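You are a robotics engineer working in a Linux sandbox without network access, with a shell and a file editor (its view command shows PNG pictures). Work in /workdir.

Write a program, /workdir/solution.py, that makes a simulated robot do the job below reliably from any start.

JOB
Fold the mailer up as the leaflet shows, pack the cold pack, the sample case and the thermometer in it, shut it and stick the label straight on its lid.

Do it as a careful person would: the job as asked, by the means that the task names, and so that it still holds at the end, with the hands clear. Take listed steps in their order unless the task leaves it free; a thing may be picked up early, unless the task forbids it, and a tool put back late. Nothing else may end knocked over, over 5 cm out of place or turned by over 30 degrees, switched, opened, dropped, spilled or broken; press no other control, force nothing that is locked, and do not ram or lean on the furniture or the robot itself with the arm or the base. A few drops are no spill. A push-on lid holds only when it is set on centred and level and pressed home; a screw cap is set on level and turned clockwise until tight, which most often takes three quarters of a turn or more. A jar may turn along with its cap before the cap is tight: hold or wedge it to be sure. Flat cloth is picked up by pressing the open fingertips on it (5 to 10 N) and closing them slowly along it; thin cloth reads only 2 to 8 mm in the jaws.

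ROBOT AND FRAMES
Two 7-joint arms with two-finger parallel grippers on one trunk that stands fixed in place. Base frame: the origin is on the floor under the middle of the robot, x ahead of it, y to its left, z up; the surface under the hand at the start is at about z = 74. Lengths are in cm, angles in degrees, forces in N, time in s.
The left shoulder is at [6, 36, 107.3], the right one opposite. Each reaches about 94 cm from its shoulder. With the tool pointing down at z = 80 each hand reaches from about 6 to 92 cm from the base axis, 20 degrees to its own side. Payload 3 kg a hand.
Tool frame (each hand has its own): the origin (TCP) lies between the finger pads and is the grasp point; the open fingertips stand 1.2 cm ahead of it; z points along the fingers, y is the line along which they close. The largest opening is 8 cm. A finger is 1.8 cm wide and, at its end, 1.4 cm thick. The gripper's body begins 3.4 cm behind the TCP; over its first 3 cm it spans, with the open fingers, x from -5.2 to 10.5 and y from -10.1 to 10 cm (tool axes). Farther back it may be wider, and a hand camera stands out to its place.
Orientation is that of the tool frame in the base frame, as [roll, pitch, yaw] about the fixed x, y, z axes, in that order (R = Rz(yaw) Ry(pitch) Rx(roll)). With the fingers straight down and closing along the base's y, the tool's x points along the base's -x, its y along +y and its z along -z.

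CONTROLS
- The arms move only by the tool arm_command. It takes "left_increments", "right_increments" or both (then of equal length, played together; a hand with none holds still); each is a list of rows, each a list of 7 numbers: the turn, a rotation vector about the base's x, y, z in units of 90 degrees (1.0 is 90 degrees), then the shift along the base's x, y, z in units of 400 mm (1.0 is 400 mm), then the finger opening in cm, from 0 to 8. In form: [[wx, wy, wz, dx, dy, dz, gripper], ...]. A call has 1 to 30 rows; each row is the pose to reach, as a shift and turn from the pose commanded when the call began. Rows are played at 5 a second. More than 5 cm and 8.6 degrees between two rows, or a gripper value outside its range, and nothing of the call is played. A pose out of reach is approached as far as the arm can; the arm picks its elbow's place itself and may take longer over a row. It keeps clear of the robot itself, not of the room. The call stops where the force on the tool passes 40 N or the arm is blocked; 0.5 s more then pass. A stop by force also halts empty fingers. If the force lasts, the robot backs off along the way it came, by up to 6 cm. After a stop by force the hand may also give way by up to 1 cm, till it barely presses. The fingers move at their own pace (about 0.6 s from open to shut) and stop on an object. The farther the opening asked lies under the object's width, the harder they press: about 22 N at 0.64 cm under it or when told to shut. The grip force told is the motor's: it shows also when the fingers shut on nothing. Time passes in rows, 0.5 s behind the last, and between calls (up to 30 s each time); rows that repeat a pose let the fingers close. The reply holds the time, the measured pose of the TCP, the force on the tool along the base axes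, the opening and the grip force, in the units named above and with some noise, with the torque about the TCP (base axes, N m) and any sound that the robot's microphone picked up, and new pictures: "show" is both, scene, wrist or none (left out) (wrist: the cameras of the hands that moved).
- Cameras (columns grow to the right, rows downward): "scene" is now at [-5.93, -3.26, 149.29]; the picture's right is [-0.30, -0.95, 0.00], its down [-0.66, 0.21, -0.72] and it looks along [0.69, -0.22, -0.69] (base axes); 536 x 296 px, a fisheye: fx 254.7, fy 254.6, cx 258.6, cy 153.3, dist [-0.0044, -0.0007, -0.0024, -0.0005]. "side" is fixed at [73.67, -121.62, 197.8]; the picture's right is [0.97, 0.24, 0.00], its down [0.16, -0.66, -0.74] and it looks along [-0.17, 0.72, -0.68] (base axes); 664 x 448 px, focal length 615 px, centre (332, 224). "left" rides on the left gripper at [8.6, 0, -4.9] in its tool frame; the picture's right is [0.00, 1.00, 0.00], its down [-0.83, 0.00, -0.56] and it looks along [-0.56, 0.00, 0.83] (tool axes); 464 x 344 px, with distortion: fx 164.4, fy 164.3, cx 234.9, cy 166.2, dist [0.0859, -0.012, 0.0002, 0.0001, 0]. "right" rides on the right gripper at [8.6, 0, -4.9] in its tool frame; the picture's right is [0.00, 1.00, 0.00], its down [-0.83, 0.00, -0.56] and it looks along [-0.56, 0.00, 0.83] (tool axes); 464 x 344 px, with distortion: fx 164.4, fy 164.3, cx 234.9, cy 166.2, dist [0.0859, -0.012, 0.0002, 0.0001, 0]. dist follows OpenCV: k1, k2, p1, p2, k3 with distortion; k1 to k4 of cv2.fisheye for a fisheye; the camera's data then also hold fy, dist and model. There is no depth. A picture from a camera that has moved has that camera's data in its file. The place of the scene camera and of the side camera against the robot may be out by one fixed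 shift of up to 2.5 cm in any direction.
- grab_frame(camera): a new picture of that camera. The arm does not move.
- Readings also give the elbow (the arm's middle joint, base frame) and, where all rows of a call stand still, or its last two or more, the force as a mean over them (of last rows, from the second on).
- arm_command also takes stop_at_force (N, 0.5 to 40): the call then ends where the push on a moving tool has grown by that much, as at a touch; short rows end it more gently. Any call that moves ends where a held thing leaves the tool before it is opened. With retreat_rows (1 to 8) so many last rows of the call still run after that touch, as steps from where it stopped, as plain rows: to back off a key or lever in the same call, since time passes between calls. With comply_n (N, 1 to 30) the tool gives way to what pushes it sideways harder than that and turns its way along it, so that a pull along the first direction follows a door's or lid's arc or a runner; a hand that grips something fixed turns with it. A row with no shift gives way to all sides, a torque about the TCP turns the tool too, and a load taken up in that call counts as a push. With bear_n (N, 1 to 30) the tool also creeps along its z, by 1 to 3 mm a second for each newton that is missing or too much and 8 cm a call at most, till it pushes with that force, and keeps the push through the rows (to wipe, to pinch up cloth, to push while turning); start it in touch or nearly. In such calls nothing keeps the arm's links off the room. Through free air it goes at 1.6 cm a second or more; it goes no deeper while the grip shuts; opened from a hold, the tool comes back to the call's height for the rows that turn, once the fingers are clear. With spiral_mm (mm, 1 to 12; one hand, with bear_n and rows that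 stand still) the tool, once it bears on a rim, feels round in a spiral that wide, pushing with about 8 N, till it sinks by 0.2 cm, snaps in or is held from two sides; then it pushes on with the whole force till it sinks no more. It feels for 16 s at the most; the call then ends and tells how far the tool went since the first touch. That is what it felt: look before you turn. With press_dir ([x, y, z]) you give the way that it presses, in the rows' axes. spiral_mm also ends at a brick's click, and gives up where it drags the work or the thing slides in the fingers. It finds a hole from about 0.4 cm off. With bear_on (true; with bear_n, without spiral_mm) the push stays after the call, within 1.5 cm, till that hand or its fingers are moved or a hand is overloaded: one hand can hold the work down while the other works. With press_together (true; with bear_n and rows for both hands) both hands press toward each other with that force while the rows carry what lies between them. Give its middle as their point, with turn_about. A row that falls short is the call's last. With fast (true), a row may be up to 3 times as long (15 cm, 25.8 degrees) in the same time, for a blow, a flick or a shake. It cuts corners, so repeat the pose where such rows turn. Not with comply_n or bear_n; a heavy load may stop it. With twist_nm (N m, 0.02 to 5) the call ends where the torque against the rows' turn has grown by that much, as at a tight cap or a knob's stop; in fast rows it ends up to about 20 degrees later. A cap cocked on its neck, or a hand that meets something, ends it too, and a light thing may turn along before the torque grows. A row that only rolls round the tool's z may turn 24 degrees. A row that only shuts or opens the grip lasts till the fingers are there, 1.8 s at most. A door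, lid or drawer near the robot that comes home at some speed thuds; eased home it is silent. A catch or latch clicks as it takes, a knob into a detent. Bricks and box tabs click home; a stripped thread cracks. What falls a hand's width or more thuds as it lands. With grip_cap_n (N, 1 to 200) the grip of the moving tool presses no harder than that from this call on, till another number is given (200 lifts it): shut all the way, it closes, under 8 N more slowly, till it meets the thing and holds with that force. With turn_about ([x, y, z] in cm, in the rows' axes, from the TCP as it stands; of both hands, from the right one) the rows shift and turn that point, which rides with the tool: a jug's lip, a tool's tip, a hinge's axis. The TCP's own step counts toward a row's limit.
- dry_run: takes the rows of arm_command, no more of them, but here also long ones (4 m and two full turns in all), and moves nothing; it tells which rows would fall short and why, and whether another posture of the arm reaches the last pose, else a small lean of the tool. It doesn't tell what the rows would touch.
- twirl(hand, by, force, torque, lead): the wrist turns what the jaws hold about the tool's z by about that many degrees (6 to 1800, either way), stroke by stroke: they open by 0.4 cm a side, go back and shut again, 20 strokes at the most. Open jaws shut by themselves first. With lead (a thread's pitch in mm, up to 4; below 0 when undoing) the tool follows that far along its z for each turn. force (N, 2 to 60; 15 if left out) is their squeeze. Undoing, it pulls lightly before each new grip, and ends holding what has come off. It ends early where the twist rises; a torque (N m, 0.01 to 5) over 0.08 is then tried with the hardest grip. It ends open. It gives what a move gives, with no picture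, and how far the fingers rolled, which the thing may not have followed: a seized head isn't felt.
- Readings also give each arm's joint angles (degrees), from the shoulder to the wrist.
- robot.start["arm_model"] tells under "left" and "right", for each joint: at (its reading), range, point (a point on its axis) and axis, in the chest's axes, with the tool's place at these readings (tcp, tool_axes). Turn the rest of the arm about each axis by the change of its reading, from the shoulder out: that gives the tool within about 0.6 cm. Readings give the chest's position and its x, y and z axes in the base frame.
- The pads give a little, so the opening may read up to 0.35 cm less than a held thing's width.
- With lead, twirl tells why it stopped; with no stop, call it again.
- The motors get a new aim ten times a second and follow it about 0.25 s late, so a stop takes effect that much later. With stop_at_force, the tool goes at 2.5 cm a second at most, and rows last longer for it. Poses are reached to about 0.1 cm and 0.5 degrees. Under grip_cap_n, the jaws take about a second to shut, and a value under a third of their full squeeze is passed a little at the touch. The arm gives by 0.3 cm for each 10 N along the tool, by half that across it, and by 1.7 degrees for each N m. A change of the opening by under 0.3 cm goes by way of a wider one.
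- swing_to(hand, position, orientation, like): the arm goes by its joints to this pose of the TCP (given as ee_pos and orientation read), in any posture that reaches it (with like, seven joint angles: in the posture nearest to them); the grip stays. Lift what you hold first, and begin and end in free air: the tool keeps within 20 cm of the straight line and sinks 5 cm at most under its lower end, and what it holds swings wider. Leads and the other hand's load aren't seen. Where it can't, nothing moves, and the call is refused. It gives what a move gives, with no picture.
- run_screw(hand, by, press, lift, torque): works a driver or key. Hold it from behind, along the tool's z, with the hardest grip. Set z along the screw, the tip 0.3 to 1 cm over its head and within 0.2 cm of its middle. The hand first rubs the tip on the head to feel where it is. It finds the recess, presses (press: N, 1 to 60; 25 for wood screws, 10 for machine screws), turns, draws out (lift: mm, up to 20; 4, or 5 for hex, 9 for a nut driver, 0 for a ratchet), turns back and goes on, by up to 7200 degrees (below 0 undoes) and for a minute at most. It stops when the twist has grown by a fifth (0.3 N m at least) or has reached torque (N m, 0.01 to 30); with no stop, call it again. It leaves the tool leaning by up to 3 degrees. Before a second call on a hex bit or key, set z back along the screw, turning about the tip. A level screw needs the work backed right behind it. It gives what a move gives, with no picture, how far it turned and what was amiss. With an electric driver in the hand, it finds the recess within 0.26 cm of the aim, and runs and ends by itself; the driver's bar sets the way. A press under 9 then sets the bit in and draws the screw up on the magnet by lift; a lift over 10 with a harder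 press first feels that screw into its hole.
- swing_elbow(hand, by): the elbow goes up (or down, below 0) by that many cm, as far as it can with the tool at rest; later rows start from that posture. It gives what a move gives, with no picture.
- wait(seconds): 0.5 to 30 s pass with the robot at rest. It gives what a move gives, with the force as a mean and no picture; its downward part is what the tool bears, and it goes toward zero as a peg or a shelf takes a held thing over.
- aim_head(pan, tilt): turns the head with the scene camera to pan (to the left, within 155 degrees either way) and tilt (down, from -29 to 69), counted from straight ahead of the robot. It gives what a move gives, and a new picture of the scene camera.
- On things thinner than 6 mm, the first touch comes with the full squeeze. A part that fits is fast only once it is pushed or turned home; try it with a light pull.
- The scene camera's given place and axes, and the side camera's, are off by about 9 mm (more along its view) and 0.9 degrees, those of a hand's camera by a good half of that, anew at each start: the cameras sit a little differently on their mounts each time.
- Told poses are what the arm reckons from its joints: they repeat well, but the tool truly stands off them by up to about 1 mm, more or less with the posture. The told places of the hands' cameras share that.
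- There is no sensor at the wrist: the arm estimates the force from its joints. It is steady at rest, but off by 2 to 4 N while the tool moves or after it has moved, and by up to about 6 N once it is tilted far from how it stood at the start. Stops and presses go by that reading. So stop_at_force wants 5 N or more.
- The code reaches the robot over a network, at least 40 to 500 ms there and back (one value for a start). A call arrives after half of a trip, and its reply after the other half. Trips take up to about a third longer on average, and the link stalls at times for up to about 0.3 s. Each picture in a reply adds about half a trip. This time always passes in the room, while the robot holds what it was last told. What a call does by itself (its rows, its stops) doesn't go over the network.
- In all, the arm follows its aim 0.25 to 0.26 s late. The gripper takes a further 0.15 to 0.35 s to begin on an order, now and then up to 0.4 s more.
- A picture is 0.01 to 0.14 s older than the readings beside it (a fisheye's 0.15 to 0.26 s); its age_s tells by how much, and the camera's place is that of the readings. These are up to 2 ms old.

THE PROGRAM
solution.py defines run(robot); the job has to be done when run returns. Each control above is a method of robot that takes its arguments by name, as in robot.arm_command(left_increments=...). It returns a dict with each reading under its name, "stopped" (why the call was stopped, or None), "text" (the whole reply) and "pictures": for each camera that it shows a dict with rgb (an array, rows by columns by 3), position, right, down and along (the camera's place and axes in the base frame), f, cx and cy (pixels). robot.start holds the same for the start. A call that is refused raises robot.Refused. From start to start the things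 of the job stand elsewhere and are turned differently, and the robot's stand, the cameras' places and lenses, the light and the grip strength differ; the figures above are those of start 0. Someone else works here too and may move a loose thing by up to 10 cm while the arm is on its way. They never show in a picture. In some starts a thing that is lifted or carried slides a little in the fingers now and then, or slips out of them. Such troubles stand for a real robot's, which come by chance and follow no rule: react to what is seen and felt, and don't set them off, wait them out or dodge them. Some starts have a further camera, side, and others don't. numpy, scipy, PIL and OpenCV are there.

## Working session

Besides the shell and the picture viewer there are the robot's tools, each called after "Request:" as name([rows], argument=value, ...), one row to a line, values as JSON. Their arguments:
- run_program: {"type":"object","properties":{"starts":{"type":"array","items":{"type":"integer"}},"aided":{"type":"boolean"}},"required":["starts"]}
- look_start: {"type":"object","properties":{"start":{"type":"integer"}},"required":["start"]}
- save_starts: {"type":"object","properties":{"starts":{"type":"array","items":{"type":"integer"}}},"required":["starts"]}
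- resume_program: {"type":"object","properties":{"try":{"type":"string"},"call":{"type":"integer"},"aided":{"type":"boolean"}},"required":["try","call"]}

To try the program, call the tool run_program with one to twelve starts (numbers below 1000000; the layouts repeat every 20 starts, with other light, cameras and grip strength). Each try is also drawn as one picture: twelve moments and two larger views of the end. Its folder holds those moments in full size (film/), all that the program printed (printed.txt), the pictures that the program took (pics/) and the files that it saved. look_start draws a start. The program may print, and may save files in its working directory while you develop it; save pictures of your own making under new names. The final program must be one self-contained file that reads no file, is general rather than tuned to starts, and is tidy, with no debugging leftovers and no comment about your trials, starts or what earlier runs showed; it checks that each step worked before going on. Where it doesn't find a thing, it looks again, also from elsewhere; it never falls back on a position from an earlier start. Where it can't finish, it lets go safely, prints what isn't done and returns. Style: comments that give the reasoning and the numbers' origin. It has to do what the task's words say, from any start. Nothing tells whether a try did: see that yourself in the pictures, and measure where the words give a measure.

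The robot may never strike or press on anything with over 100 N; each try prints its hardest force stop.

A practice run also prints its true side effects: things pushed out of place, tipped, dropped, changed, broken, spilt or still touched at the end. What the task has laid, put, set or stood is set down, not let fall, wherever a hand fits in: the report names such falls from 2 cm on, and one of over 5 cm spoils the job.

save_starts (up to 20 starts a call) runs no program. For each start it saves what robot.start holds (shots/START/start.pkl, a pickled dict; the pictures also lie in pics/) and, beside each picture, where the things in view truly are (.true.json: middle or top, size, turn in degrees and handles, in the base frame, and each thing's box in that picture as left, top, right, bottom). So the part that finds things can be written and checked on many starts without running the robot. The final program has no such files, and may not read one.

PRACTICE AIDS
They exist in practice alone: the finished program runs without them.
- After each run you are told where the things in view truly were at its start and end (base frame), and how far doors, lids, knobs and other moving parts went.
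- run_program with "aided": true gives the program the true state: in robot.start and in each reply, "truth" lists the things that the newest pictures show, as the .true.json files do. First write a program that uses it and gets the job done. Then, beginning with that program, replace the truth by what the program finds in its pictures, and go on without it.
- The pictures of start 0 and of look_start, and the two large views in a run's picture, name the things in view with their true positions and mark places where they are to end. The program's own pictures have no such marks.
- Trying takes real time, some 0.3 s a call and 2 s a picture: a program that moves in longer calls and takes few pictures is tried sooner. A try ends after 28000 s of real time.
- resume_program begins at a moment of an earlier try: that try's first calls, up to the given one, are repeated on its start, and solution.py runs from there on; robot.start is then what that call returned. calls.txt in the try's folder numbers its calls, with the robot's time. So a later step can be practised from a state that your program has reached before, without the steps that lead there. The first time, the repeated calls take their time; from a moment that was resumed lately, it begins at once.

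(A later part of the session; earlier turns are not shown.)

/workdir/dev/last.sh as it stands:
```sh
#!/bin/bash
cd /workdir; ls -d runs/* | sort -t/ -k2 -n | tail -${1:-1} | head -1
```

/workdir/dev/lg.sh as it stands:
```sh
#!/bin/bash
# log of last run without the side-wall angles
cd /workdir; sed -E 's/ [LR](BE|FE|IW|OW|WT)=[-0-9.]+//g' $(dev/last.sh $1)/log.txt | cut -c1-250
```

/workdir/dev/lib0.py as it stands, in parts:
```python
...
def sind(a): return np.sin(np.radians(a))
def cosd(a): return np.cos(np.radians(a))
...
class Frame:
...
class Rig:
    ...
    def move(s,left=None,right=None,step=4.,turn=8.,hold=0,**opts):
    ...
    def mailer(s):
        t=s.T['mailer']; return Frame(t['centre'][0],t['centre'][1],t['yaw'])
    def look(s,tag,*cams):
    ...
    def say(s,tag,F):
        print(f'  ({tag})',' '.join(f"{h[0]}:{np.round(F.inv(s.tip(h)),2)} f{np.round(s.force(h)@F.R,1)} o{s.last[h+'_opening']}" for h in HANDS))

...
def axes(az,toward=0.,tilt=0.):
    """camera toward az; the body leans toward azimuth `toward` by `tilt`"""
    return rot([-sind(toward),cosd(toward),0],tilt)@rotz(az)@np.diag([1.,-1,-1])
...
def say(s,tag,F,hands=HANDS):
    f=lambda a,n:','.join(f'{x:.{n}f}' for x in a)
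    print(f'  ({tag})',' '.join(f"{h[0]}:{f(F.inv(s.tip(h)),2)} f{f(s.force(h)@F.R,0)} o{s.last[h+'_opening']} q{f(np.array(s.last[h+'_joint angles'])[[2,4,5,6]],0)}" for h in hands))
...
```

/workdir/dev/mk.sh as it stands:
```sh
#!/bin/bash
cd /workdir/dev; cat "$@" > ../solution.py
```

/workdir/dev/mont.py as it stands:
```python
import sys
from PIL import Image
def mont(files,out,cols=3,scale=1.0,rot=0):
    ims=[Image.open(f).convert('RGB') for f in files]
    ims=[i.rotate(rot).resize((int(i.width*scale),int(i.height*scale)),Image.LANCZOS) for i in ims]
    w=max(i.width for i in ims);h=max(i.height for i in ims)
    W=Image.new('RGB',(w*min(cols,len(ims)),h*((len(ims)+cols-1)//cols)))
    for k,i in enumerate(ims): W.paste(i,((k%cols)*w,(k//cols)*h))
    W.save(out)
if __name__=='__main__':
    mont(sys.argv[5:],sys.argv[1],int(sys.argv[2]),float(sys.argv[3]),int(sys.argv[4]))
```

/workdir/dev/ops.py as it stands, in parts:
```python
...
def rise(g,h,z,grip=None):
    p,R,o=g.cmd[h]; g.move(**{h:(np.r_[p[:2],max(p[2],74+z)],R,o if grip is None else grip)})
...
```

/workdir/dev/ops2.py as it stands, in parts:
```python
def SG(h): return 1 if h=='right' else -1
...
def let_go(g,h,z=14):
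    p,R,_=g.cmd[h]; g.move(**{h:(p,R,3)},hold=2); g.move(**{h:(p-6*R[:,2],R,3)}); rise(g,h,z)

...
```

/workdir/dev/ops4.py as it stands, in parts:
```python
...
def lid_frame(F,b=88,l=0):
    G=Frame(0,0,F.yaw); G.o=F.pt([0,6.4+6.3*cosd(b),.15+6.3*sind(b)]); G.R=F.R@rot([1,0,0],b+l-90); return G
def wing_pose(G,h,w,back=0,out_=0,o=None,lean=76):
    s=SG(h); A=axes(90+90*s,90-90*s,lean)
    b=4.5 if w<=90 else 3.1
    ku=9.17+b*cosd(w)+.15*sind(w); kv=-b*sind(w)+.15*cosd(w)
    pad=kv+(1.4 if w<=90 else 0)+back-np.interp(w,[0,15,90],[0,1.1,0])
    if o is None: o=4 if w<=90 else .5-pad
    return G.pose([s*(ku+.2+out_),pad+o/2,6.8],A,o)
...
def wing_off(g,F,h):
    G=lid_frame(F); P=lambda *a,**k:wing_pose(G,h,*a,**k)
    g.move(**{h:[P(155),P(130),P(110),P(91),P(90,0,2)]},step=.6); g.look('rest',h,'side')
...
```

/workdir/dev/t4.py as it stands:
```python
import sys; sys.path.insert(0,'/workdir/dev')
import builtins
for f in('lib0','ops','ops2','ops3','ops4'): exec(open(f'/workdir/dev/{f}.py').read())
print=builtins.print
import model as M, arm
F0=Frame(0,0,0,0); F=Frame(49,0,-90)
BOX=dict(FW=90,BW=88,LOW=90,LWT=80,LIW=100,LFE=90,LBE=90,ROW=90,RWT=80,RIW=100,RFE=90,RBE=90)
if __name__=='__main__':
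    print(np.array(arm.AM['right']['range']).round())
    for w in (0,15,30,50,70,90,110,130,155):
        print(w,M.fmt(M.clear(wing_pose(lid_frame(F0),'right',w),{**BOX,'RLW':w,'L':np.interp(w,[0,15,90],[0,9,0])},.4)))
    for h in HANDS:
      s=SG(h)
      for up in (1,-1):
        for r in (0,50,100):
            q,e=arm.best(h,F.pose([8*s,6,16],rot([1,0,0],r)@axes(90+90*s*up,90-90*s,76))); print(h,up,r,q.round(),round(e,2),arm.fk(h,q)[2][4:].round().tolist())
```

```bash
cd /workdir; dev/lg.sh | sed -E 's/ q[-0-9,]+//g; s/t=[0-9.]+ //'
```

```text
[start] M [49.0, -4.2, 74.2] -90.0 0 FW=89.3 LLW=-0.6
  (grip) l:0.02,-0.00,0.82 f2,1,-0 o4.95
  (lift) l:-0.01,-0.02,10.03 f2,-2,-0 o4.95
  (in) l:4.81,0.37,1.77 f-1,1,0 o4.95
[in] M [49.0, -4.2, 74.1] -90.0 0 BW=88.1 FW=89.3 RLW=-1.0
  (open) l:4.81,0.38,1.79 f-1,2,1 o5.54
[out] M [49.0, -4.5, 74.1] -90.0 0 BW=88.1 FW=89.3 RLW=-1.0
{'name': 'cold pack', 'centre': [49.4, -9.3, 75.2], 'size': [5.0, 9.0, 1.8], 'yaw': -90.0, 'tilt': 0, 'foot_top_z': [74.3, 76.1]}
  (grip) l:-0.03,0.01,0.98 f3,0,0 o5.12
  (lift) l:-0.01,-0.00,10.01 f-1,0,1 o5.12
   RESYNC left 4.19 stopped in row 29 (left hand): the force on the tool passed its limit at 40 N (the readings are from after the stop); the commanded pose is now the measured one
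   RESYNC left 5.15 stopped in row 8 (left hand): the force on the tool passed its limit at 44 N (the readings are from after the stop); the commanded pose is now the measured one
  (in) l:-4.31,1.05,7.07 f-1,2,2 o5.28
[in] M [56.4, -0.7, 74.1] -104.0 0 BW=88.1 FW=91.2 L=-1.0
   RESYNC left 5.18 stopped in row 2 (left hand): the force on the tool passed its limit at 41 N (the readings are from after the stop); the commanded pose is now the measured one
  (open) l:-4.17,1.30,7.05 f-2,3,5 o6.37
[out] M [56.5, -1.4, 74.1] -104.0 0 BW=88.1 FW=91.2 L=-0.9
{'name': 'sample case', 'centre': [45.9, 0.5, 78.0], 'size': [5.2, 10.0, 2.0], 'yaw': -104.0, 'tilt': 41, 'foot_top_z': [74.0, 82.1]}
  (grip) l:0.03,-0.01,0.79 f1,-0,-1 o3.14
  (lift) l:-0.03,0.03,10.00 f1,-1,-1 o3.14
   RESYNC left 3.64 stopped in row 7 (left hand): the force on the tool passed its limit at 43 N (the readings are from after the stop); the commanded pose is now the measured one
   RESYNC left 4.6 stopped in row 8 (left hand): the force on the tool passed its limit at 46 N (the readings are from after the stop); the commanded pose is now the measured one
  (in) l:0.31,0.92,6.86 f-1,1,5 o3.14
[in] M [56.5, -1.4, 74.1] -104.0 0 BW=88.1 FW=91.2 L=-0.8 RLW=-1.0
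   RESYNC left 4.32 stopped in row 3 (left hand): the force on the tool passed its limit at 48 N (the readings are from after the stop); the commanded pose is now the measured one
  (open) l:0.52,1.02,6.55 f-1,0,4 o3.76
[out] M [56.4, -1.3, 74.1] -104.0 0 BW=88.1 FW=91.1 L=-0.7 RLW=-1.0
{'name': 'thermometer', 'centre': [52.6, -4.9, 77.3], 'size': [3.2, 7.0, 1.6], 'yaw': 76.0, 'tilt': 146, 'foot_top_z': [74.7, 80.0]}
  (pinch) l:-6.97,-6.43,3.74 f-1,-0,0 o0.26 r:36.11,-8.89,21.87 f0,-2,1 o0.0
  (at) l:-7.00,-6.42,3.73 f0,2,4 o0.26 r:13.88,11.59,13.07 f-5,-3,-1 o3.99
[wing] M [56.4, -1.3, 74.1] -104.0 0 BW=88.1 FW=90.1 LLW=-0.7 L=-0.6 RLW=-1.0
  (15) l:-7.02,-6.49,3.74 f-2,1,5 o0.26 r:13.79,8.13,13.13 f-4,1,-1 o3.96
[wing] M [56.2, -1.3, 74.2] -105.0 0 BW=88.2 FW=90.1 RLW=14.4
  (30) l:-7.04,-6.49,3.76 f-3,-2,5 o0.26 r:13.43,7.36,13.28 f-2,-1,-3 o3.96
[wing] M [56.3, -1.3, 74.3] -104.0 1 FW=90.1 L=5.5 RLW=23.7
  (50) l:-7.05,-6.46,3.76 f-3,-1,3 o0.26 r:12.49,6.36,13.22 f-3,-2,-3 o3.99
[wing] M [56.4, -1.2, 74.3] -104.0 1 FW=90.1 L=4.8 RLW=44.0
  (70) l:-7.06,-6.44,3.73 f-2,-0,3 o0.26 r:11.11,5.79,13.27 f-2,-1,-2 o3.99
[wing] M [56.4, -1.2, 74.3] -104.0 1 BW=88.6 FW=90.1 L=2.5 RLW=66.2
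  (90) l:-7.05,-6.42,3.72 f-3,2,3 o0.26 r:9.54,5.70,13.22 f-3,-1,-1 o3.99
[wing] M [56.5, -1.2, 74.2] -104.0 0 FW=90.1 L=1.0 RLW=87.7
  (110) l:-7.09,-6.40,3.73 f-4,0,4 o0.26 r:8.56,5.64,13.29 f-2,-1,-2 o3.46
[wing] M [56.5, -1.2, 74.2] -103.0 0 FW=89.9 L=0.7 RLW=103.7
  (130) l:-7.10,-6.37,3.75 f-5,-0,4 o0.26 r:7.58,5.91,13.28 f-2,-3,-1 o3.0
[wing] M [56.6, -1.1, 74.2] -103.0 0 FW=89.9 RLW=121.8
  (155) l:-7.12,-6.37,3.75 f-5,0,4 o0.26 r:6.76,6.45,13.26 f-2,-2,-0 o1.72
[wing] M [56.6, -1.1, 74.2] -103.0 0 FW=89.9 RLW=149.0
  (shut) l:-7.12,-6.39,3.74 f-6,-1,4 o0.26 r:6.46,6.70,13.29 f1,-1,0 o0.63
[wing] M [56.6, -1.1, 74.2] -103.0 0 FW=89.8 RLW=172.0
  (at) l:-13.84,11.57,13.10 f-4,0,-1 o3.99 r:6.31,6.70,13.23 f-4,-3,-0 o0.49
[wing] M [57.0, -0.5, 74.1] -107.0 0 BW=88.5 LLW=-0.7 L=-0.6 RLW=172.0
  (15) l:-13.79,8.15,13.20 f-4,3,0 o3.96 r:6.18,6.51,13.25 f-4,-5,-2 o0.56
[wing] M [56.0, -0.7, 74.2] -102.0 0 LLW=17.7 L=-1.1 RLW=172.0
  (30) l:-13.38,7.29,13.25 f-4,4,-0 o3.96 r:6.22,6.52,13.26 f-4,-5,-0 o0.59
[wing] M [55.9, -0.8, 74.2] -101.0 0 LLW=29.8 L=-1.2 RLW=172.0
  (50) l:-12.47,6.37,13.29 f-6,4,-2 o3.96 r:6.30,6.57,13.25 f-4,-5,-1 o0.59
[wing] M [55.9, -0.9, 74.2] -101.0 0 LLW=49.6 L=-1.3 RLW=172.0
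  (70) l:-11.12,5.82,13.27 f-6,4,1 o3.96 r:6.32,6.61,13.24 f-3,-5,-1 o0.59
[wing] M [56.0, -0.9, 74.2] -102.0 0 LLW=72.7 L=-1.3 RLW=172.0
  (90) l:-9.73,5.77,13.25 f-8,2,0 o3.99 r:6.40,6.66,13.23 f-2,-4,-1 o0.56
[wing] M [56.3, -0.9, 74.1] -103.0 0 LLW=96.1 L=-1.0 RLW=172.0
  (110) l:-8.58,5.62,13.26 f-8,1,1 o3.46 r:6.46,6.68,13.23 f-2,-3,-1 o0.53
[wing] M [56.6, -0.8, 74.1] -105.0 0 LLW=115.5 L=-0.9 RLW=172.0
  (130) l:-7.54,5.89,13.29 f-7,1,1 o3.0 r:6.46,6.69,13.23 f-2,-3,-2 o0.53
[wing] M [56.7, -0.8, 74.1] -105.0 0 LLW=132.8 L=-0.7 RLW=172.0
  (155) l:-6.71,6.38,13.26 f-6,1,2 o1.82 r:6.33,6.61,13.26 f-1,-4,-1 o0.49
[wing] M [56.8, -0.6, 74.2] -106.0 0 LLW=151.5 L=-0.7 RLW=172.0
  (shut) l:-6.46,6.67,13.28 f-9,1,0 o0.69 r:6.47,6.63,13.25 f-1,-4,-0 o0.53
[wing] M [56.5, -0.9, 74.1] -104.0 0 LLW=172.0 L=-0.7 RLW=172.0
[rest] M [56.6, -1.3, 74.1] -103.0 0 LLW=172.0 L=-0.7 RLW=103.5
  (20) l:-6.19,6.56,13.36 f-4,-4,2 o0.73 r:6.63,7.49,23.27 f-5,1,-4 o0.0
[tuck] M [56.4, -1.1, 74.3] -106.0 1 BW=88.4 FW=89.6 LLW=172.0 L=0.9 RLW=103.5 TF=5.9
  (45) l:-6.15,6.48,13.29 f-3,-5,-1 o0.92 r:6.67,5.68,23.06 f-5,3,-3 o0.0
[tuck] M [56.2, -0.5, 74.2] -111.0 0 BW=88.4 FW=89.6 LLW=172.0 L=3.0 RLW=103.5 TF=9.3
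  (70) l:-6.16,6.50,13.22 f-2,-3,0 o0.99 r:6.50,3.92,22.17 f-7,1,7 o0.0
[tuck] M [56.2, -0.3, 74.2] -112.0 0 BW=88.4 LLW=172.0 L=4.2 RLW=103.5 TF=37.8
  (90) l:-6.13,6.49,13.28 f-2,-3,-1 o0.92 r:6.49,3.10,20.31 f-8,1,5 o0.0
[tuck] M [56.1, -0.4, 74.2] -111.0 0 BW=88.4 LLW=172.0 L=2.7 RLW=103.5 TF=79.5
  (112) l:-6.16,6.46,13.21 f-3,-4,0 o0.92 r:6.45,2.93,19.67 f-5,2,17 o0.0
[tuck] M [56.1, -0.4, 74.2] -111.0 0 BW=88.4 LLW=172.0 L=3.0 RLW=103.5 TF=97.5
[rest] M [56.6, -1.3, 74.2] -103.0 0 BW=88.4 FW=89.5 LLW=172.0 L=-0.8 RLW=103.5 TF=50.2
[rest] M [56.8, -1.2, 74.1] -104.0 0 BW=88.4 FW=89.5 LLW=103.6 RLW=103.4 TF=50.1
   TEXT ['the left forearm leant on something, up to 31 N']
   RESYNC left 5.56 stopped in row 3 (left hand): the arm was blocked; the commanded pose is now the measured one
   TEXT ['the left forearm leant on something, up to 9 N']
  (hold) l:-9.97,0.24,7.50 f-6,4,9 o7.92 r:10.74,6.06,24.32 f-5,-2,-0 o0.0
  ((90, 70)) l:-9.97,0.17,7.49 f-5,1,11 o7.92 r:-0.02,2.36,20.96 f-0,-1,3 o0.0
[shut] M [56.8, -1.2, 74.1] -104.0 0 BW=88.4 FW=89.4 LLW=103.5 L=3.4 RLW=103.4 TF=66.6
  ((88, 88)) l:-9.96,0.16,7.49 f-5,1,10 o7.92 r:0.03,1.57,19.08 f-3,-1,3 o0.0
[shut] M [56.8, -1.2, 74.1] -104.0 0 BW=88.4 FW=89.4 LLW=103.4 L=5.4 RLW=103.4 TF=86.1
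  ((82, 100)) l:-9.96,0.16,7.49 f-5,1,10 o7.92 r:0.02,0.46,17.95 f-1,-1,6 o0.0
[shut] M [56.8, -1.2, 74.1] -104.0 0 BW=88.4 FW=89.4 LLW=103.4 L=10.9 RLW=103.4 TF=97.9
  ((72, 108)) l:-9.96,0.16,7.49 f-5,1,10 o7.92 r:0.02,-1.18,16.42 f1,-2,6 o0.0
[shut] M [56.8, -1.2, 74.1] -104.0 0 BW=88.6 FW=89.4 LLW=103.4 L=20.6 RLW=103.4 TF=107.3
  ((60, 110)) l:-9.96,0.16,7.49 f-5,1,10 o7.92 r:-0.00,-3.05,14.60 f0,-1,4 o0.0
[shut] M [56.8, -1.2, 74.1] -104.0 0 BW=88.6 FW=89.4 LLW=103.4 L=28.2 RLW=103.4 TF=109.6
  ((48, 110)) l:-9.96,0.16,7.48 f-5,1,10 o7.95 r:0.02,-4.52,12.58 f-1,-1,3 o0.0
[shut] M [56.8, -1.2, 74.1] -104.0 0 BW=88.6 FW=89.3 LLW=103.3 L=12.4 RLW=103.3 TF=87.7
  ((36, 110)) l:-9.97,0.15,7.48 f-5,1,9 o7.95 r:0.02,-5.48,10.39 f-1,-1,4 o0.0
[shut] M [56.8, -1.2, 74.1] -104.0 0 BW=88.6 FW=89.3 LLW=103.3 L=20.3 RLW=103.3 TF=109.8
  ((27, 110)) l:-9.97,0.15,7.48 f-4,1,9 o7.95 r:-0.01,-6.06,8.85 f2,-6,8 o0.0
[shut] M [56.8, -1.2, 74.1] -104.0 0 FW=89.3 LLW=103.3 L=33.4 RLW=103.3 TF=115.2
  ((22, 108)) l:-9.98,0.18,7.38 f-5,2,5 o7.99 r:0.05,-6.27,7.66 f2,-5,7 o0.0
[shut] M [57.6, -1.7, 74.1] -100.0 0 FW=89.3 LLW=103.2 L=37.5 RLW=103.3 TF=115.2
  ((19, 104)) l:-9.98,0.19,7.38 f-5,3,5 o7.99 r:0.06,-6.58,7.05 f2,-6,7 o0.0
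[shut] M [57.7, -1.8, 74.1] -99.0 0 FW=89.3 LLW=103.2 L=41.0 RLW=103.3 TF=115.2
[let] M [57.7, -1.8, 74.1] -99.0 0 BW=84.3 FW=89.3 LLW=103.2 L=17.5 RLW=103.2 TF=68.0
  (20) l:-9.96,0.17,7.38 f-5,3,6 o7.99 r:0.05,-3.42,10.50 f-1,1,1 o0.0
[press] M [57.7, -1.8, 74.1] -99.0 0 FW=89.3 LLW=103.2 L=13.9 RLW=103.2 TF=63.8
  (10) l:-9.96,0.17,7.38 f-5,2,6 o7.99 r:0.05,-3.96,8.68 f-1,-1,2 o0.0
[press] M [57.7, -1.8, 74.1] -99.0 0 FW=89.2 LLW=103.2 L=13.9 RLW=103.2 TF=63.8
  (4) l:-9.96,0.17,7.38 f-4,1,7 o7.99 r:0.02,-4.11,7.41 f0,0,0 o0.0
[press] M [57.7, -1.8, 74.1] -99.0 0 BW=84.3 FW=89.2 LLW=103.2 L=13.9
  (0) l:-9.95,0.16,7.38 f-5,2,6 o7.99 r:0.02,-4.13,6.60 f-0,-1,1 o0.0
[press] M [57.7, -1.8, 74.1] -99.0 0 BW=84.3 FW=89.2 LLW=103.2 L=13.9
  (-1) l:-9.95,0.16,7.38 f-5,1,6 o7.99 r:0.01,-4.11,6.41 f1,-2,0 o0.0
[press] M [57.7, -1.8, 74.1] -99.0 0 BW=84.3 FW=89.2 LLW=103.2 L=13.9
[done] M [57.7, -1.8, 74.1] -99.0 0 BW=84.3 FW=89.2 LLW=103.2 L=13.4 RLW=103.2 TF=55.4
   TEXT ['the left forearm leant on something, up to 56 N']
   RESYNC left 11.92 stopped in row 3 (left hand): the arm was blocked; the commanded pose is now the measured one
[end] M [57.7, -1.8, 74.1] -99.0 0 FW=89.2 LLW=103.2 L=13.4 RLW=103.2 TF=55.5
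```

```bash
cd /workdir; d=runs/037_start14; ls $d | grep -E 'side' | tr '\n' ' '; grep -E '\(hold\)' $d/log.txt; python3 dev/mont.py pics/m.png 3 .8 0 $d/v06_out_side.png $d/v09_out_side.png $(ls $d/*_shut_side.png | sed -n '1p;5p;6p;8p')
```

```text
v06_out_side.png v09_out_side.png v100_press_side.png v102_done_side.png v103_end_side.png v12_out_side.png v14_wing_side.png v16_wing_side.png v18_wing_side.png v20_wing_side.png v22_wing_side.png v24_wing_side.png v26_wing_side.png v28_wing_side.png v30_wing_side.png v32_wing_side.png v34_wing_side.png v36_wing_side.png v38_wing_side.png v40_wing_side.png v42_wing_side.png v44_wing_side.png v46_wing_side.png v48_wing_side.png v50_wing_side.png v52_wing_side.png v54_rest_side.png v56_tuck_side.png v58_tuck_side.png v60_tuck_side.png v62_tuck_side.png v64_tuck_side.png v66_rest_side.png v68_rest_side.png v70_shut_side.png v72_shut_side.png v74_shut_side.png v76_shut_side.png v78_shut_side.png v80_shut_side.png v82_shut_side.png v84_shut_side.png v86_shut_side.png v88_shut_side.png v90_let_side.png v92_press_side.png v94_press_side.png v96_press_side.png v98_press_side.png   (hold) l:-9.97,0.24,7.50 f-6,4,9 o7.92 q37,54,59,38 r:10.74,6.06,24.32 f-5,-2,-0 o0.0 q6,97,66,39
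```

View /workdir/pics/m.png

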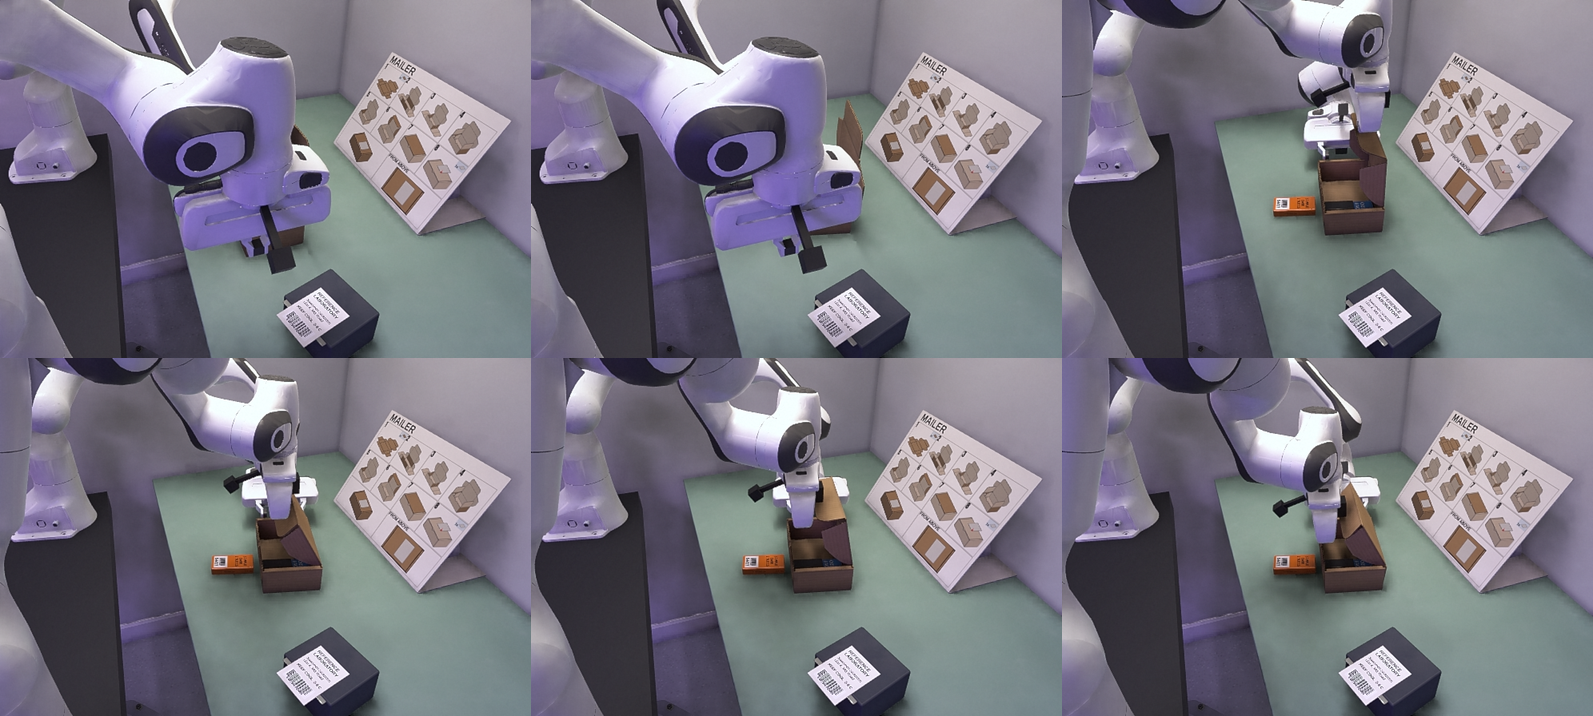

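View /workdir/runs/037_start14/film.png

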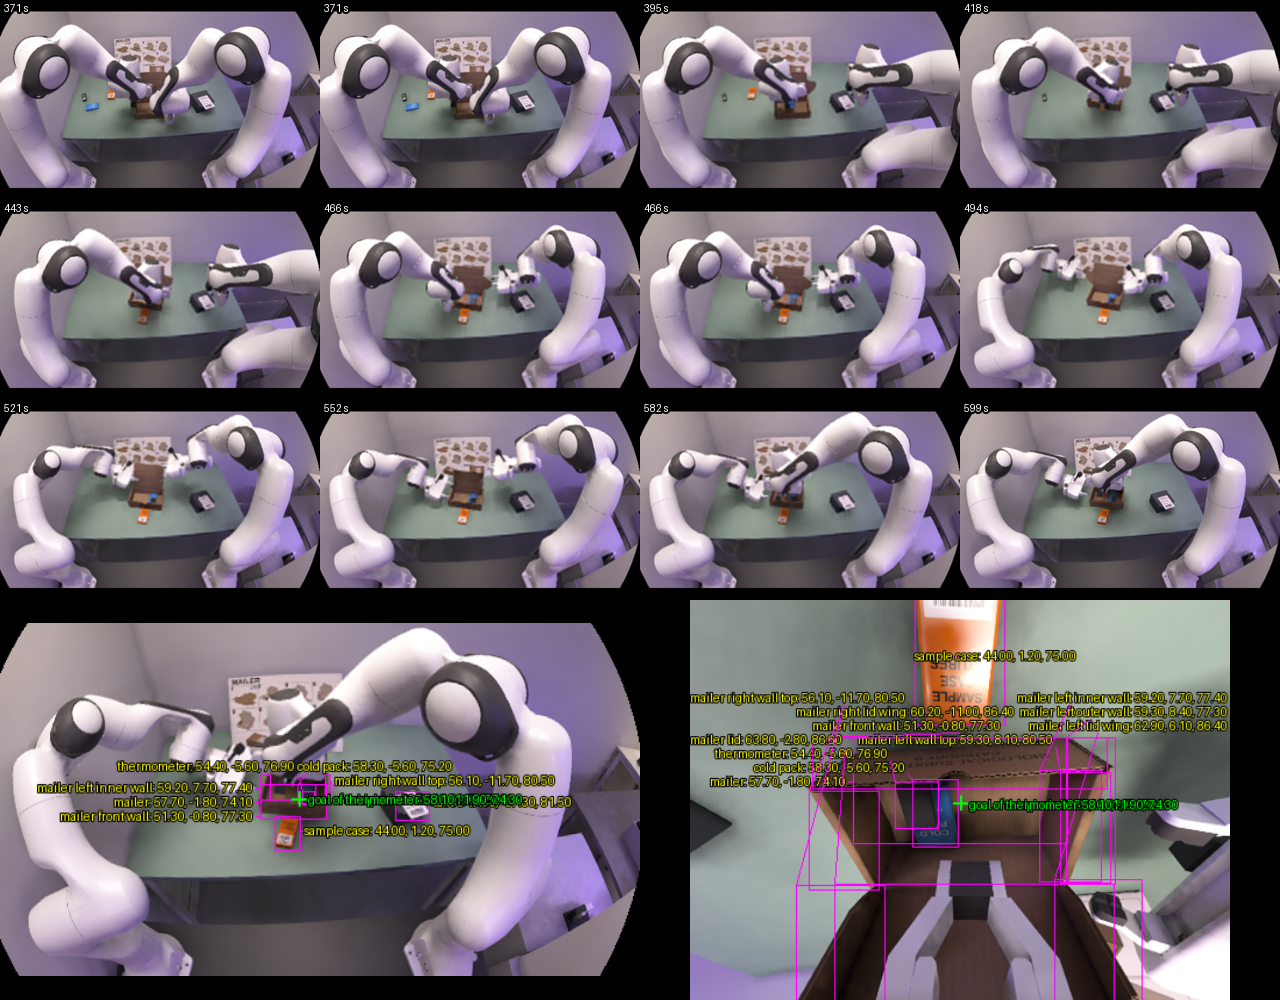

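```bash
cd /workdir; d=runs/037_start14; grep -E '^  \((pinch|at|shut|112|hold|lift|in)\)' $d/log.txt | cut -c1-150; cat > dev/t5.py <<'E'
exec(open('/workdir/dev/t4.py').read().split('if __name__')[0])
F=Frame(56.8,-1.2,-104)
pose=F.pose([-9.9,0,7.5],axes(0,180,74))
from scipy.optimize import least_squares
def ik3(h,pose,q3,q0):
    def f(q):
        p,R,_=arm.fk(h,q); return np.r_[p-pose[0],Rot.from_matrix(R@pose[1].T).as_rotvec(degrees=True)*.2,q[2]-q3]
    r=least_squares(f,q0); return r.x
for q3 in(-20,0,20,37):
    q=ik3('left',pose,q3,[0,30,q3,120,80,70,30]); print(q.round(),arm.fk('left',q)[2][3:].round().tolist())
E
python3 dev/t5.py
```

```text
  (lift) l:-0.01,-0.02,10.03 f2,-2,-0 o4.95 q6,-2,26,-76
  (in) l:4.81,0.37,1.77 f-1,1,0 o4.95 q9,6,20,37
  (lift) l:-0.01,-0.00,10.01 f-1,0,1 o5.12 q-0,0,37,10
  (in) l:-4.31,1.05,7.07 f-1,2,2 o5.28 q4,-14,39,51
  (lift) l:-0.03,0.03,10.00 f1,-1,-1 o3.14 q-4,2,34,11
  (in) l:0.31,0.92,6.86 f-1,1,5 o3.14 q10,-9,32,49
  (pinch) l:-6.97,-6.43,3.74 f-1,-0,0 o0.26 q4,15,22,-87 r:36.11,-8.89,21.87 f0,-2,1 o0.0 q-15,-11,46,-78
  (at) l:-7.00,-6.42,3.73 f0,2,4 o0.26 q4,15,22,-87 r:13.88,11.59,13.07 f-5,-3,-1 o3.99 q1,96,70,32
  (shut) l:-7.12,-6.39,3.74 f-6,-1,4 o0.26 q4,15,22,-87 r:6.46,6.70,13.29 f1,-1,0 o0.63 q6,104,64,28
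  (at) l:-13.84,11.57,13.10 f-4,0,-1 o3.99 q34,48,71,55 r:6.31,6.70,13.23 f-4,-3,-0 o0.49 q6,104,64,28
  (shut) l:-6.46,6.67,13.28 f-9,1,0 o0.69 q39,53,61,50 r:6.47,6.63,13.25 f-1,-4,-0 o0.53 q6,103,65,28
  (112) l:-6.16,6.46,13.21 f-3,-4,0 o0.92 q39,52,62,49 r:6.45,2.93,19.67 f-5,2,17 o0.0 q8,106,63,30
  (hold) l:-9.97,0.24,7.50 f-6,4,9 o7.92 q37,54,59,38 r:10.74,6.06,24.32 f-5,-2,-0 o0.0 q6,97,66,39
[ 26.  47. -20. 106.  88.  90.  29.] [[33.0, 26.0, 123.0], [60.0, 28.0, 95.0], [60.0, 28.0, 95.0], [62.0, 19.0, 85.0]]
[  9.  44.  -0. 106.  77.  79.  30.] [[34.0, 32.0, 124.0], [60.0, 28.0, 95.0], [60.0, 28.0, 95.0], [62.0, 19.0, 85.0]]
[ -9.  46.  20. 107.  66.  68.  33.] [[34.0, 38.0, 123.0], [59.0, 28.0, 95.0], [59.0, 28.0, 95.0], [62.0, 19.0, 85.0]]
[-24.  52.  37. 108.  54.  59.  38.] [[35.0, 43.0, 121.0], [59.0, 28.0, 94.0], [59.0, 28.0, 94.0], [62.0, 19.0, 85.0]]
```

```bash
cd /workdir
cat > dev/ops5.py <<'E'
def elbow(g,h):
    e=g.last[h+'_elbow']; q=g.last[h+'_joint angles']
    if abs(q[2])>15:
        g.last=g.robot.swing_elbow(hand=h,by=10); print('  elbow',h,e,q[2],'->',g.last[h+'_elbow'],g.last[h+'_joint angles'][2],g.last['stopped'])
def pack(g,name,u,lean,depth=1.0):
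    g.look('item','side','left'); F=g.mailer()
    t=g.T[name]; w,l,hh=t['size']; c=t['centre']; h='left'
    az=(t['yaw']+90-60)%180+60
    W=Frame(c[0],c[1],0); A=axes(az); o=min(8,w+2)
    g.move(left=[F.pose([-27,-3,12],axes(-90)),W.pose([0,0,12],A)]); g.look('over','side'); g.move(left=[W.pose([0,0,4],A,o),W.pose([0,0,hh-depth],A,o)],step=2)
    g.move(left=W.pose([0,0,hh-depth],A,0),hold=3); g.look('grip','side')
    g.move(left=W.pose([0,0,10],A,0)); g.look('lift','side')
    A=axes(-90,180,lean); z=2.3 if not lean else .5+(hh-depth)*cosd(lean)+w/2*sind(abs(lean))
    g.move(left=F.pose([-29,-2,10],A)); g.look('via','side'); F=g.mailer()
    g.move(left=F.pose([-17,-2,10],A)); g.look('near','side'); F=g.mailer()
    g.move(left=F.pose([u,-1,10],A)); g.look('hover','side','left','right'); F=g.mailer()
    g.move(left=[F.pose([u,.4,9],A),F.pose([u,.4,z+1],A)],step=2); g.move(left=F.pose([u,.4,z],A),step=.3); g.say('in',F,[h])
    g.move(left=F.pose([u,.4,z],A,w+.45),hold=3); g.say('open',F,[h]); p,R,o=g.cmd[h]; g.move(left=(p-9*R[:,2],R,o)); g.look('out',h,'side'); print(g.T[name])
def wall_pose(F,h,dz,du=0):
    s=SG(h); return F.pose([s*(10.1-.24+du),0,6.65+.84+dz],axes(90+90*s,90-90*s,74),8)
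def wall_hold(g,F,h):
    g.move(**{h:[wall_pose(F,h,4,4),wall_pose(F,h,.6)]},hold=1); g.move(**{h:wall_pose(F,h,-.5)},step=.1); g.say('hold',F)
def wing(g,F,h):
    G=lid_frame(F); P=lambda *a,**k:wing_pose(G,h,*a,**k); s=SG(h)
    g.move(**{h:[P(0,-4,3),P(0,1.2,3),P(0,1.2)]})
    g.move(**{h:[P(w) for w in (15,30,50,70,90,110,130,155)]},step=.6)
    g.move(**{h:G.pose([s*6.3,-.45,6.8],axes(90+90*s,90-90*s,76),1.15)},hold=3); g.say('shut',F); g.look('wing',h,'side')
    wing_off(g,F,h)
def tuck_pt(ph,t,r,off=0):
    e=ph-t; return np.array([6.62-12.45*cosd(ph)-r*cosd(e)+off*sind(e),6.45+12.45*sind(ph)+r*sind(e)+off*cosd(e)])
def tuck_fold(g,F,h,U=0):
    s=SG(h); P=lambda ph,t,o=0,r=1.7:F.pose([U,*tuck_pt(ph,t,r)],axes(90-90*s,-90,90-ph+t),o)
    g.move(**{h:[F.pose([s*18,5,28],axes(90+90*s,90-90*s,40)),F.pose([s*12,5,28],axes(-90)),P(92,0,4,9)]}); elbow(g,h)
    g.move(**{h:P(92,0,4)}); g.move(**{h:P(92,0)},hold=3); g.say('pinch',F)
    for st in ((88,15),(92,35),(97,55),(102,68)):
        g.move(**{h:P(*st)},turn=4); g.say(st,F); g.look('tuck',h,'side')
    g.move(**{h:P(92,35)},turn=5); g.move(**{h:P(92,35,3)},hold=2); g.move(**{h:P(92,35,3,7.5)}); g.look('rest',h,'side')
def shut(g,F,h,U=0):
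    s=SG(h)
    def P(ph,t,back=0,r=3.9):
        e=ph-t; lean=np.interp(e,[-80,-10,10,60],[14,12,25,30]); A=axes(90-90*s,-90,lean)
        return F.pose([U,*(tuck_pt(ph,t,r,.15+back)-np.array([cosd(lean),sind(lean)])*(1.4 if e<=lean else -1.4))],A)
    g.move(**{h:[P(92,34,2,7),P(92,34,.6,4.8)]},hold=1)
    for st in [(90,50,0,4.8),(88,62,0,5.2),(86,80,0,3.6),(82,95),(72,104),(60,107),(48,108),(36,108),(27,108),(22,107),(19,104)]:
        g.move(**{h:P(*st)},step=.6,turn=4); g.say(st,F); g.look('shut',h,'side')
    g.move(**{h:[P(19,104,1),F.pose([0,-8,14],axes(90-90*s))]}); g.look('let',h,'side')
    A=axes(90-90*s); Q=lambda ph:F.pose([0,6.62-11.8*cosd(ph)+1.4,6.6+11.8*sind(ph)],A)
    g.move(**{h:Q(34)})
    for ph in (20,10,4,0,-1):
        g.move(**{h:Q(ph)},step=.4); g.say(ph,F); g.look('press',h,'side')
    rise(g,h,14); g.look('done',h,'side')
E
cat > dev/e17.py <<'E'
def run(robot):
    g=Rig(robot); g.look('start','right','scene','left'); F=g.mailer()
    let_go(g,'right',14); g.move(right=[F.pose([22,-6,18],axes(-90)),wall_pose(F,'right',8,14)]); elbow(g,'right')
    rise(g,'left',14)
    pack(g,'cold pack',4.6,11); pack(g,'sample case',-4.6,-11); pack(g,'thermometer',0.05,0,.8)
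    F=g.mailer(); g.move(left=[F.pose([-22,-3,14],axes(-90)),wall_pose(F,'left',5,10)]); elbow(g,'left')
    wall_hold(g,F,'left'); wing(g,F,'right')
    F=g.mailer(); g.move(left=wall_pose(F,'left',4,6)); wall_hold(g,F,'right'); wing(g,F,'left')
    F=g.mailer(); tuck_fold(g,F,'left'); shut(g,g.mailer(),'left')
    g.move(right=wall_pose(F,'right',6,6)); g.look('end','side','left','right')
E
dev/mk.sh lib0.py ops.py ops2.py ops3.py ops4.py ops5.py e17.py
```

```text
(no output)
```

Request:
resume_program(try="035_start14", call=314, aided=true)

```text
start 14: the program ran to its end; ended at 573 s after 181 calls; force stops 0; side effects: none; picture: runs/038_start14/film.png
truly, at the start (base frame, cm): mailer middle [47.9, 1.3, 74.1], turned -91.0 degrees; cold pack middle [53.4, 35.4, 74.9], turned -168.0 degrees; mailer inside top [48.3, 1.3, 74.3], turned -91.0 degrees; sample case middle [60.3, 22.5, 75.0], turned -105.0 degrees; thermometer middle [62.5, 43.3, 74.8], turned 110.0 degrees; label middle [47.3, -37.3, 81.5], turned -74.0 degrees; mailer left inner wall middle [48.4, 21.7, 74.1], turned to 0.0 degrees (shut 90.0, open 0.0); mailer right back ear middle [57.0, -11.8, 74.1], turned to 0.0 degrees (shut 90.0, open 0.0); mailer left wall top middle [48.3, 18.3, 74.1], turned to 0.0 degrees (shut 90.0, open 0.0); mailer right outer wall middle [47.5, -12.2, 74.1], turned to 0.0 degrees (shut 90.0, open 0.0); mailer right wall top middle [47.4, -15.7, 74.1], turned to 0.0 degrees (shut 90.0, open 0.0); mailer right lid wing middle [66.7, -10.7, 74.1], turned to 0.0 degrees (shut 90.0, open 0.0); mailer right inner wall middle [47.4, -19.1, 74.1], turned to 0.0 degrees (shut 90.0, open 0.0); mailer back wall middle [57.4, 1.1, 74.1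], turned to -0.0 degrees (shut 90.0, open 0.0); mailer left outer wall middle [48.2, 14.8, 74.1], turned to 0.0 degrees (shut 90.0, open 0.0); mailer lid middle [66.8, 0.8, 74.1], turned to -0.0 degrees (shut 90.0, open 0.0)
truly, at the end (base frame, cm): mailer middle [56.7, -4.4, 74.1], turned -96.0 degrees; cold pack middle [53.2, 35.3, 74.9], turned -179.0 degrees; mailer inside top [57.1, -4.4, 74.3], turned -96.0 degrees; sample case middle [64.3, 23.2, 75.0], turned -88.0 degrees; thermometer middle [56.5, -4.4, 75.1], turned 84.0 degrees; label middle [47.3, -37.3, 81.5], turned -74.0 degrees; mailer tuck flap middle [52.3, -3.9, 89.4], turned to 55.7 degrees (shut 90.0, open 0.0); mailer right lid wing middle [56.3, -13.7, 83.6], turned to 88.8 degrees (shut 90.0, open 0.0); mailer front wall middle [50.2, -3.7, 77.3], turned to 88.7 degrees (shut 90.0, open 0.0); mailer right wall top middle [55.6, -14.3, 80.5], turned to 80.5 degrees (shut 90.0, open 0.0); mailer right outer wall middle [55.6, -14.7, 77.3], turned to 89.6 degrees (shut 90.0, open 0.0); mailer lid middle [59.2, -4.7, 85.1], turned to 44.1 degrees (shut 90.0, open 0.0); mailer right inner wall middle [55.6, -14.0, 77.5], turned to 98.7 degrees (shut 90.0, open 0.0); mailer left lid wing middle [58.3, 4.7, 83.6], turned to 90.8 degrees (shut 90.0, open 0.0); mailer left front ear middle [54.2, 6.0, 77.2], turned to 89.6 degrees (shut 90.0, open 0.0); mailer left wall top middle [57.8, 5.6, 80.5], turned to 83.0 degrees (shut 90.0, open 0.0)
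truly, parts that move: mailer left inner wall turns from 90 (shut) to 0 (open) degrees: 0 at the start, 0 to 96.8 on the way, 96.4 at the end; mailer right back ear turns from 90 (shut) to 0 (open) degrees: 0 at the start, 0 to 89.9 on the way, 89.6 at the end; mailer left wall top turns from 90 (shut) to 0 (open) degrees: 0 at the start, 0 to 83 on the way, 83 at the end; mailer right outer wall turns from 90 (shut) to 0 (open) degrees: 0 at the start, 0 to 90.3 on the way, 89.6 at the end; mailer right wall top turns from 90 (shut) to 0 (open) degrees: 0 at the start, 0 to 80.5 on the way, 80.5 at the end; mailer right lid wing turns from 90 (shut) to 0 (open) degrees: 0 at the start, -1 to 163.2 on the way, 88.8 at the end; mailer right inner wall turns from 90 (shut) to 0 (open) degrees: 0 at the start, 0 to 99 on the way, 98.7 at the end; mailer back wall turns from 90 (shut) to 0 (open) degrees: -0 at the start, -0 to 88.1 on the way, 87.7 at the end
```

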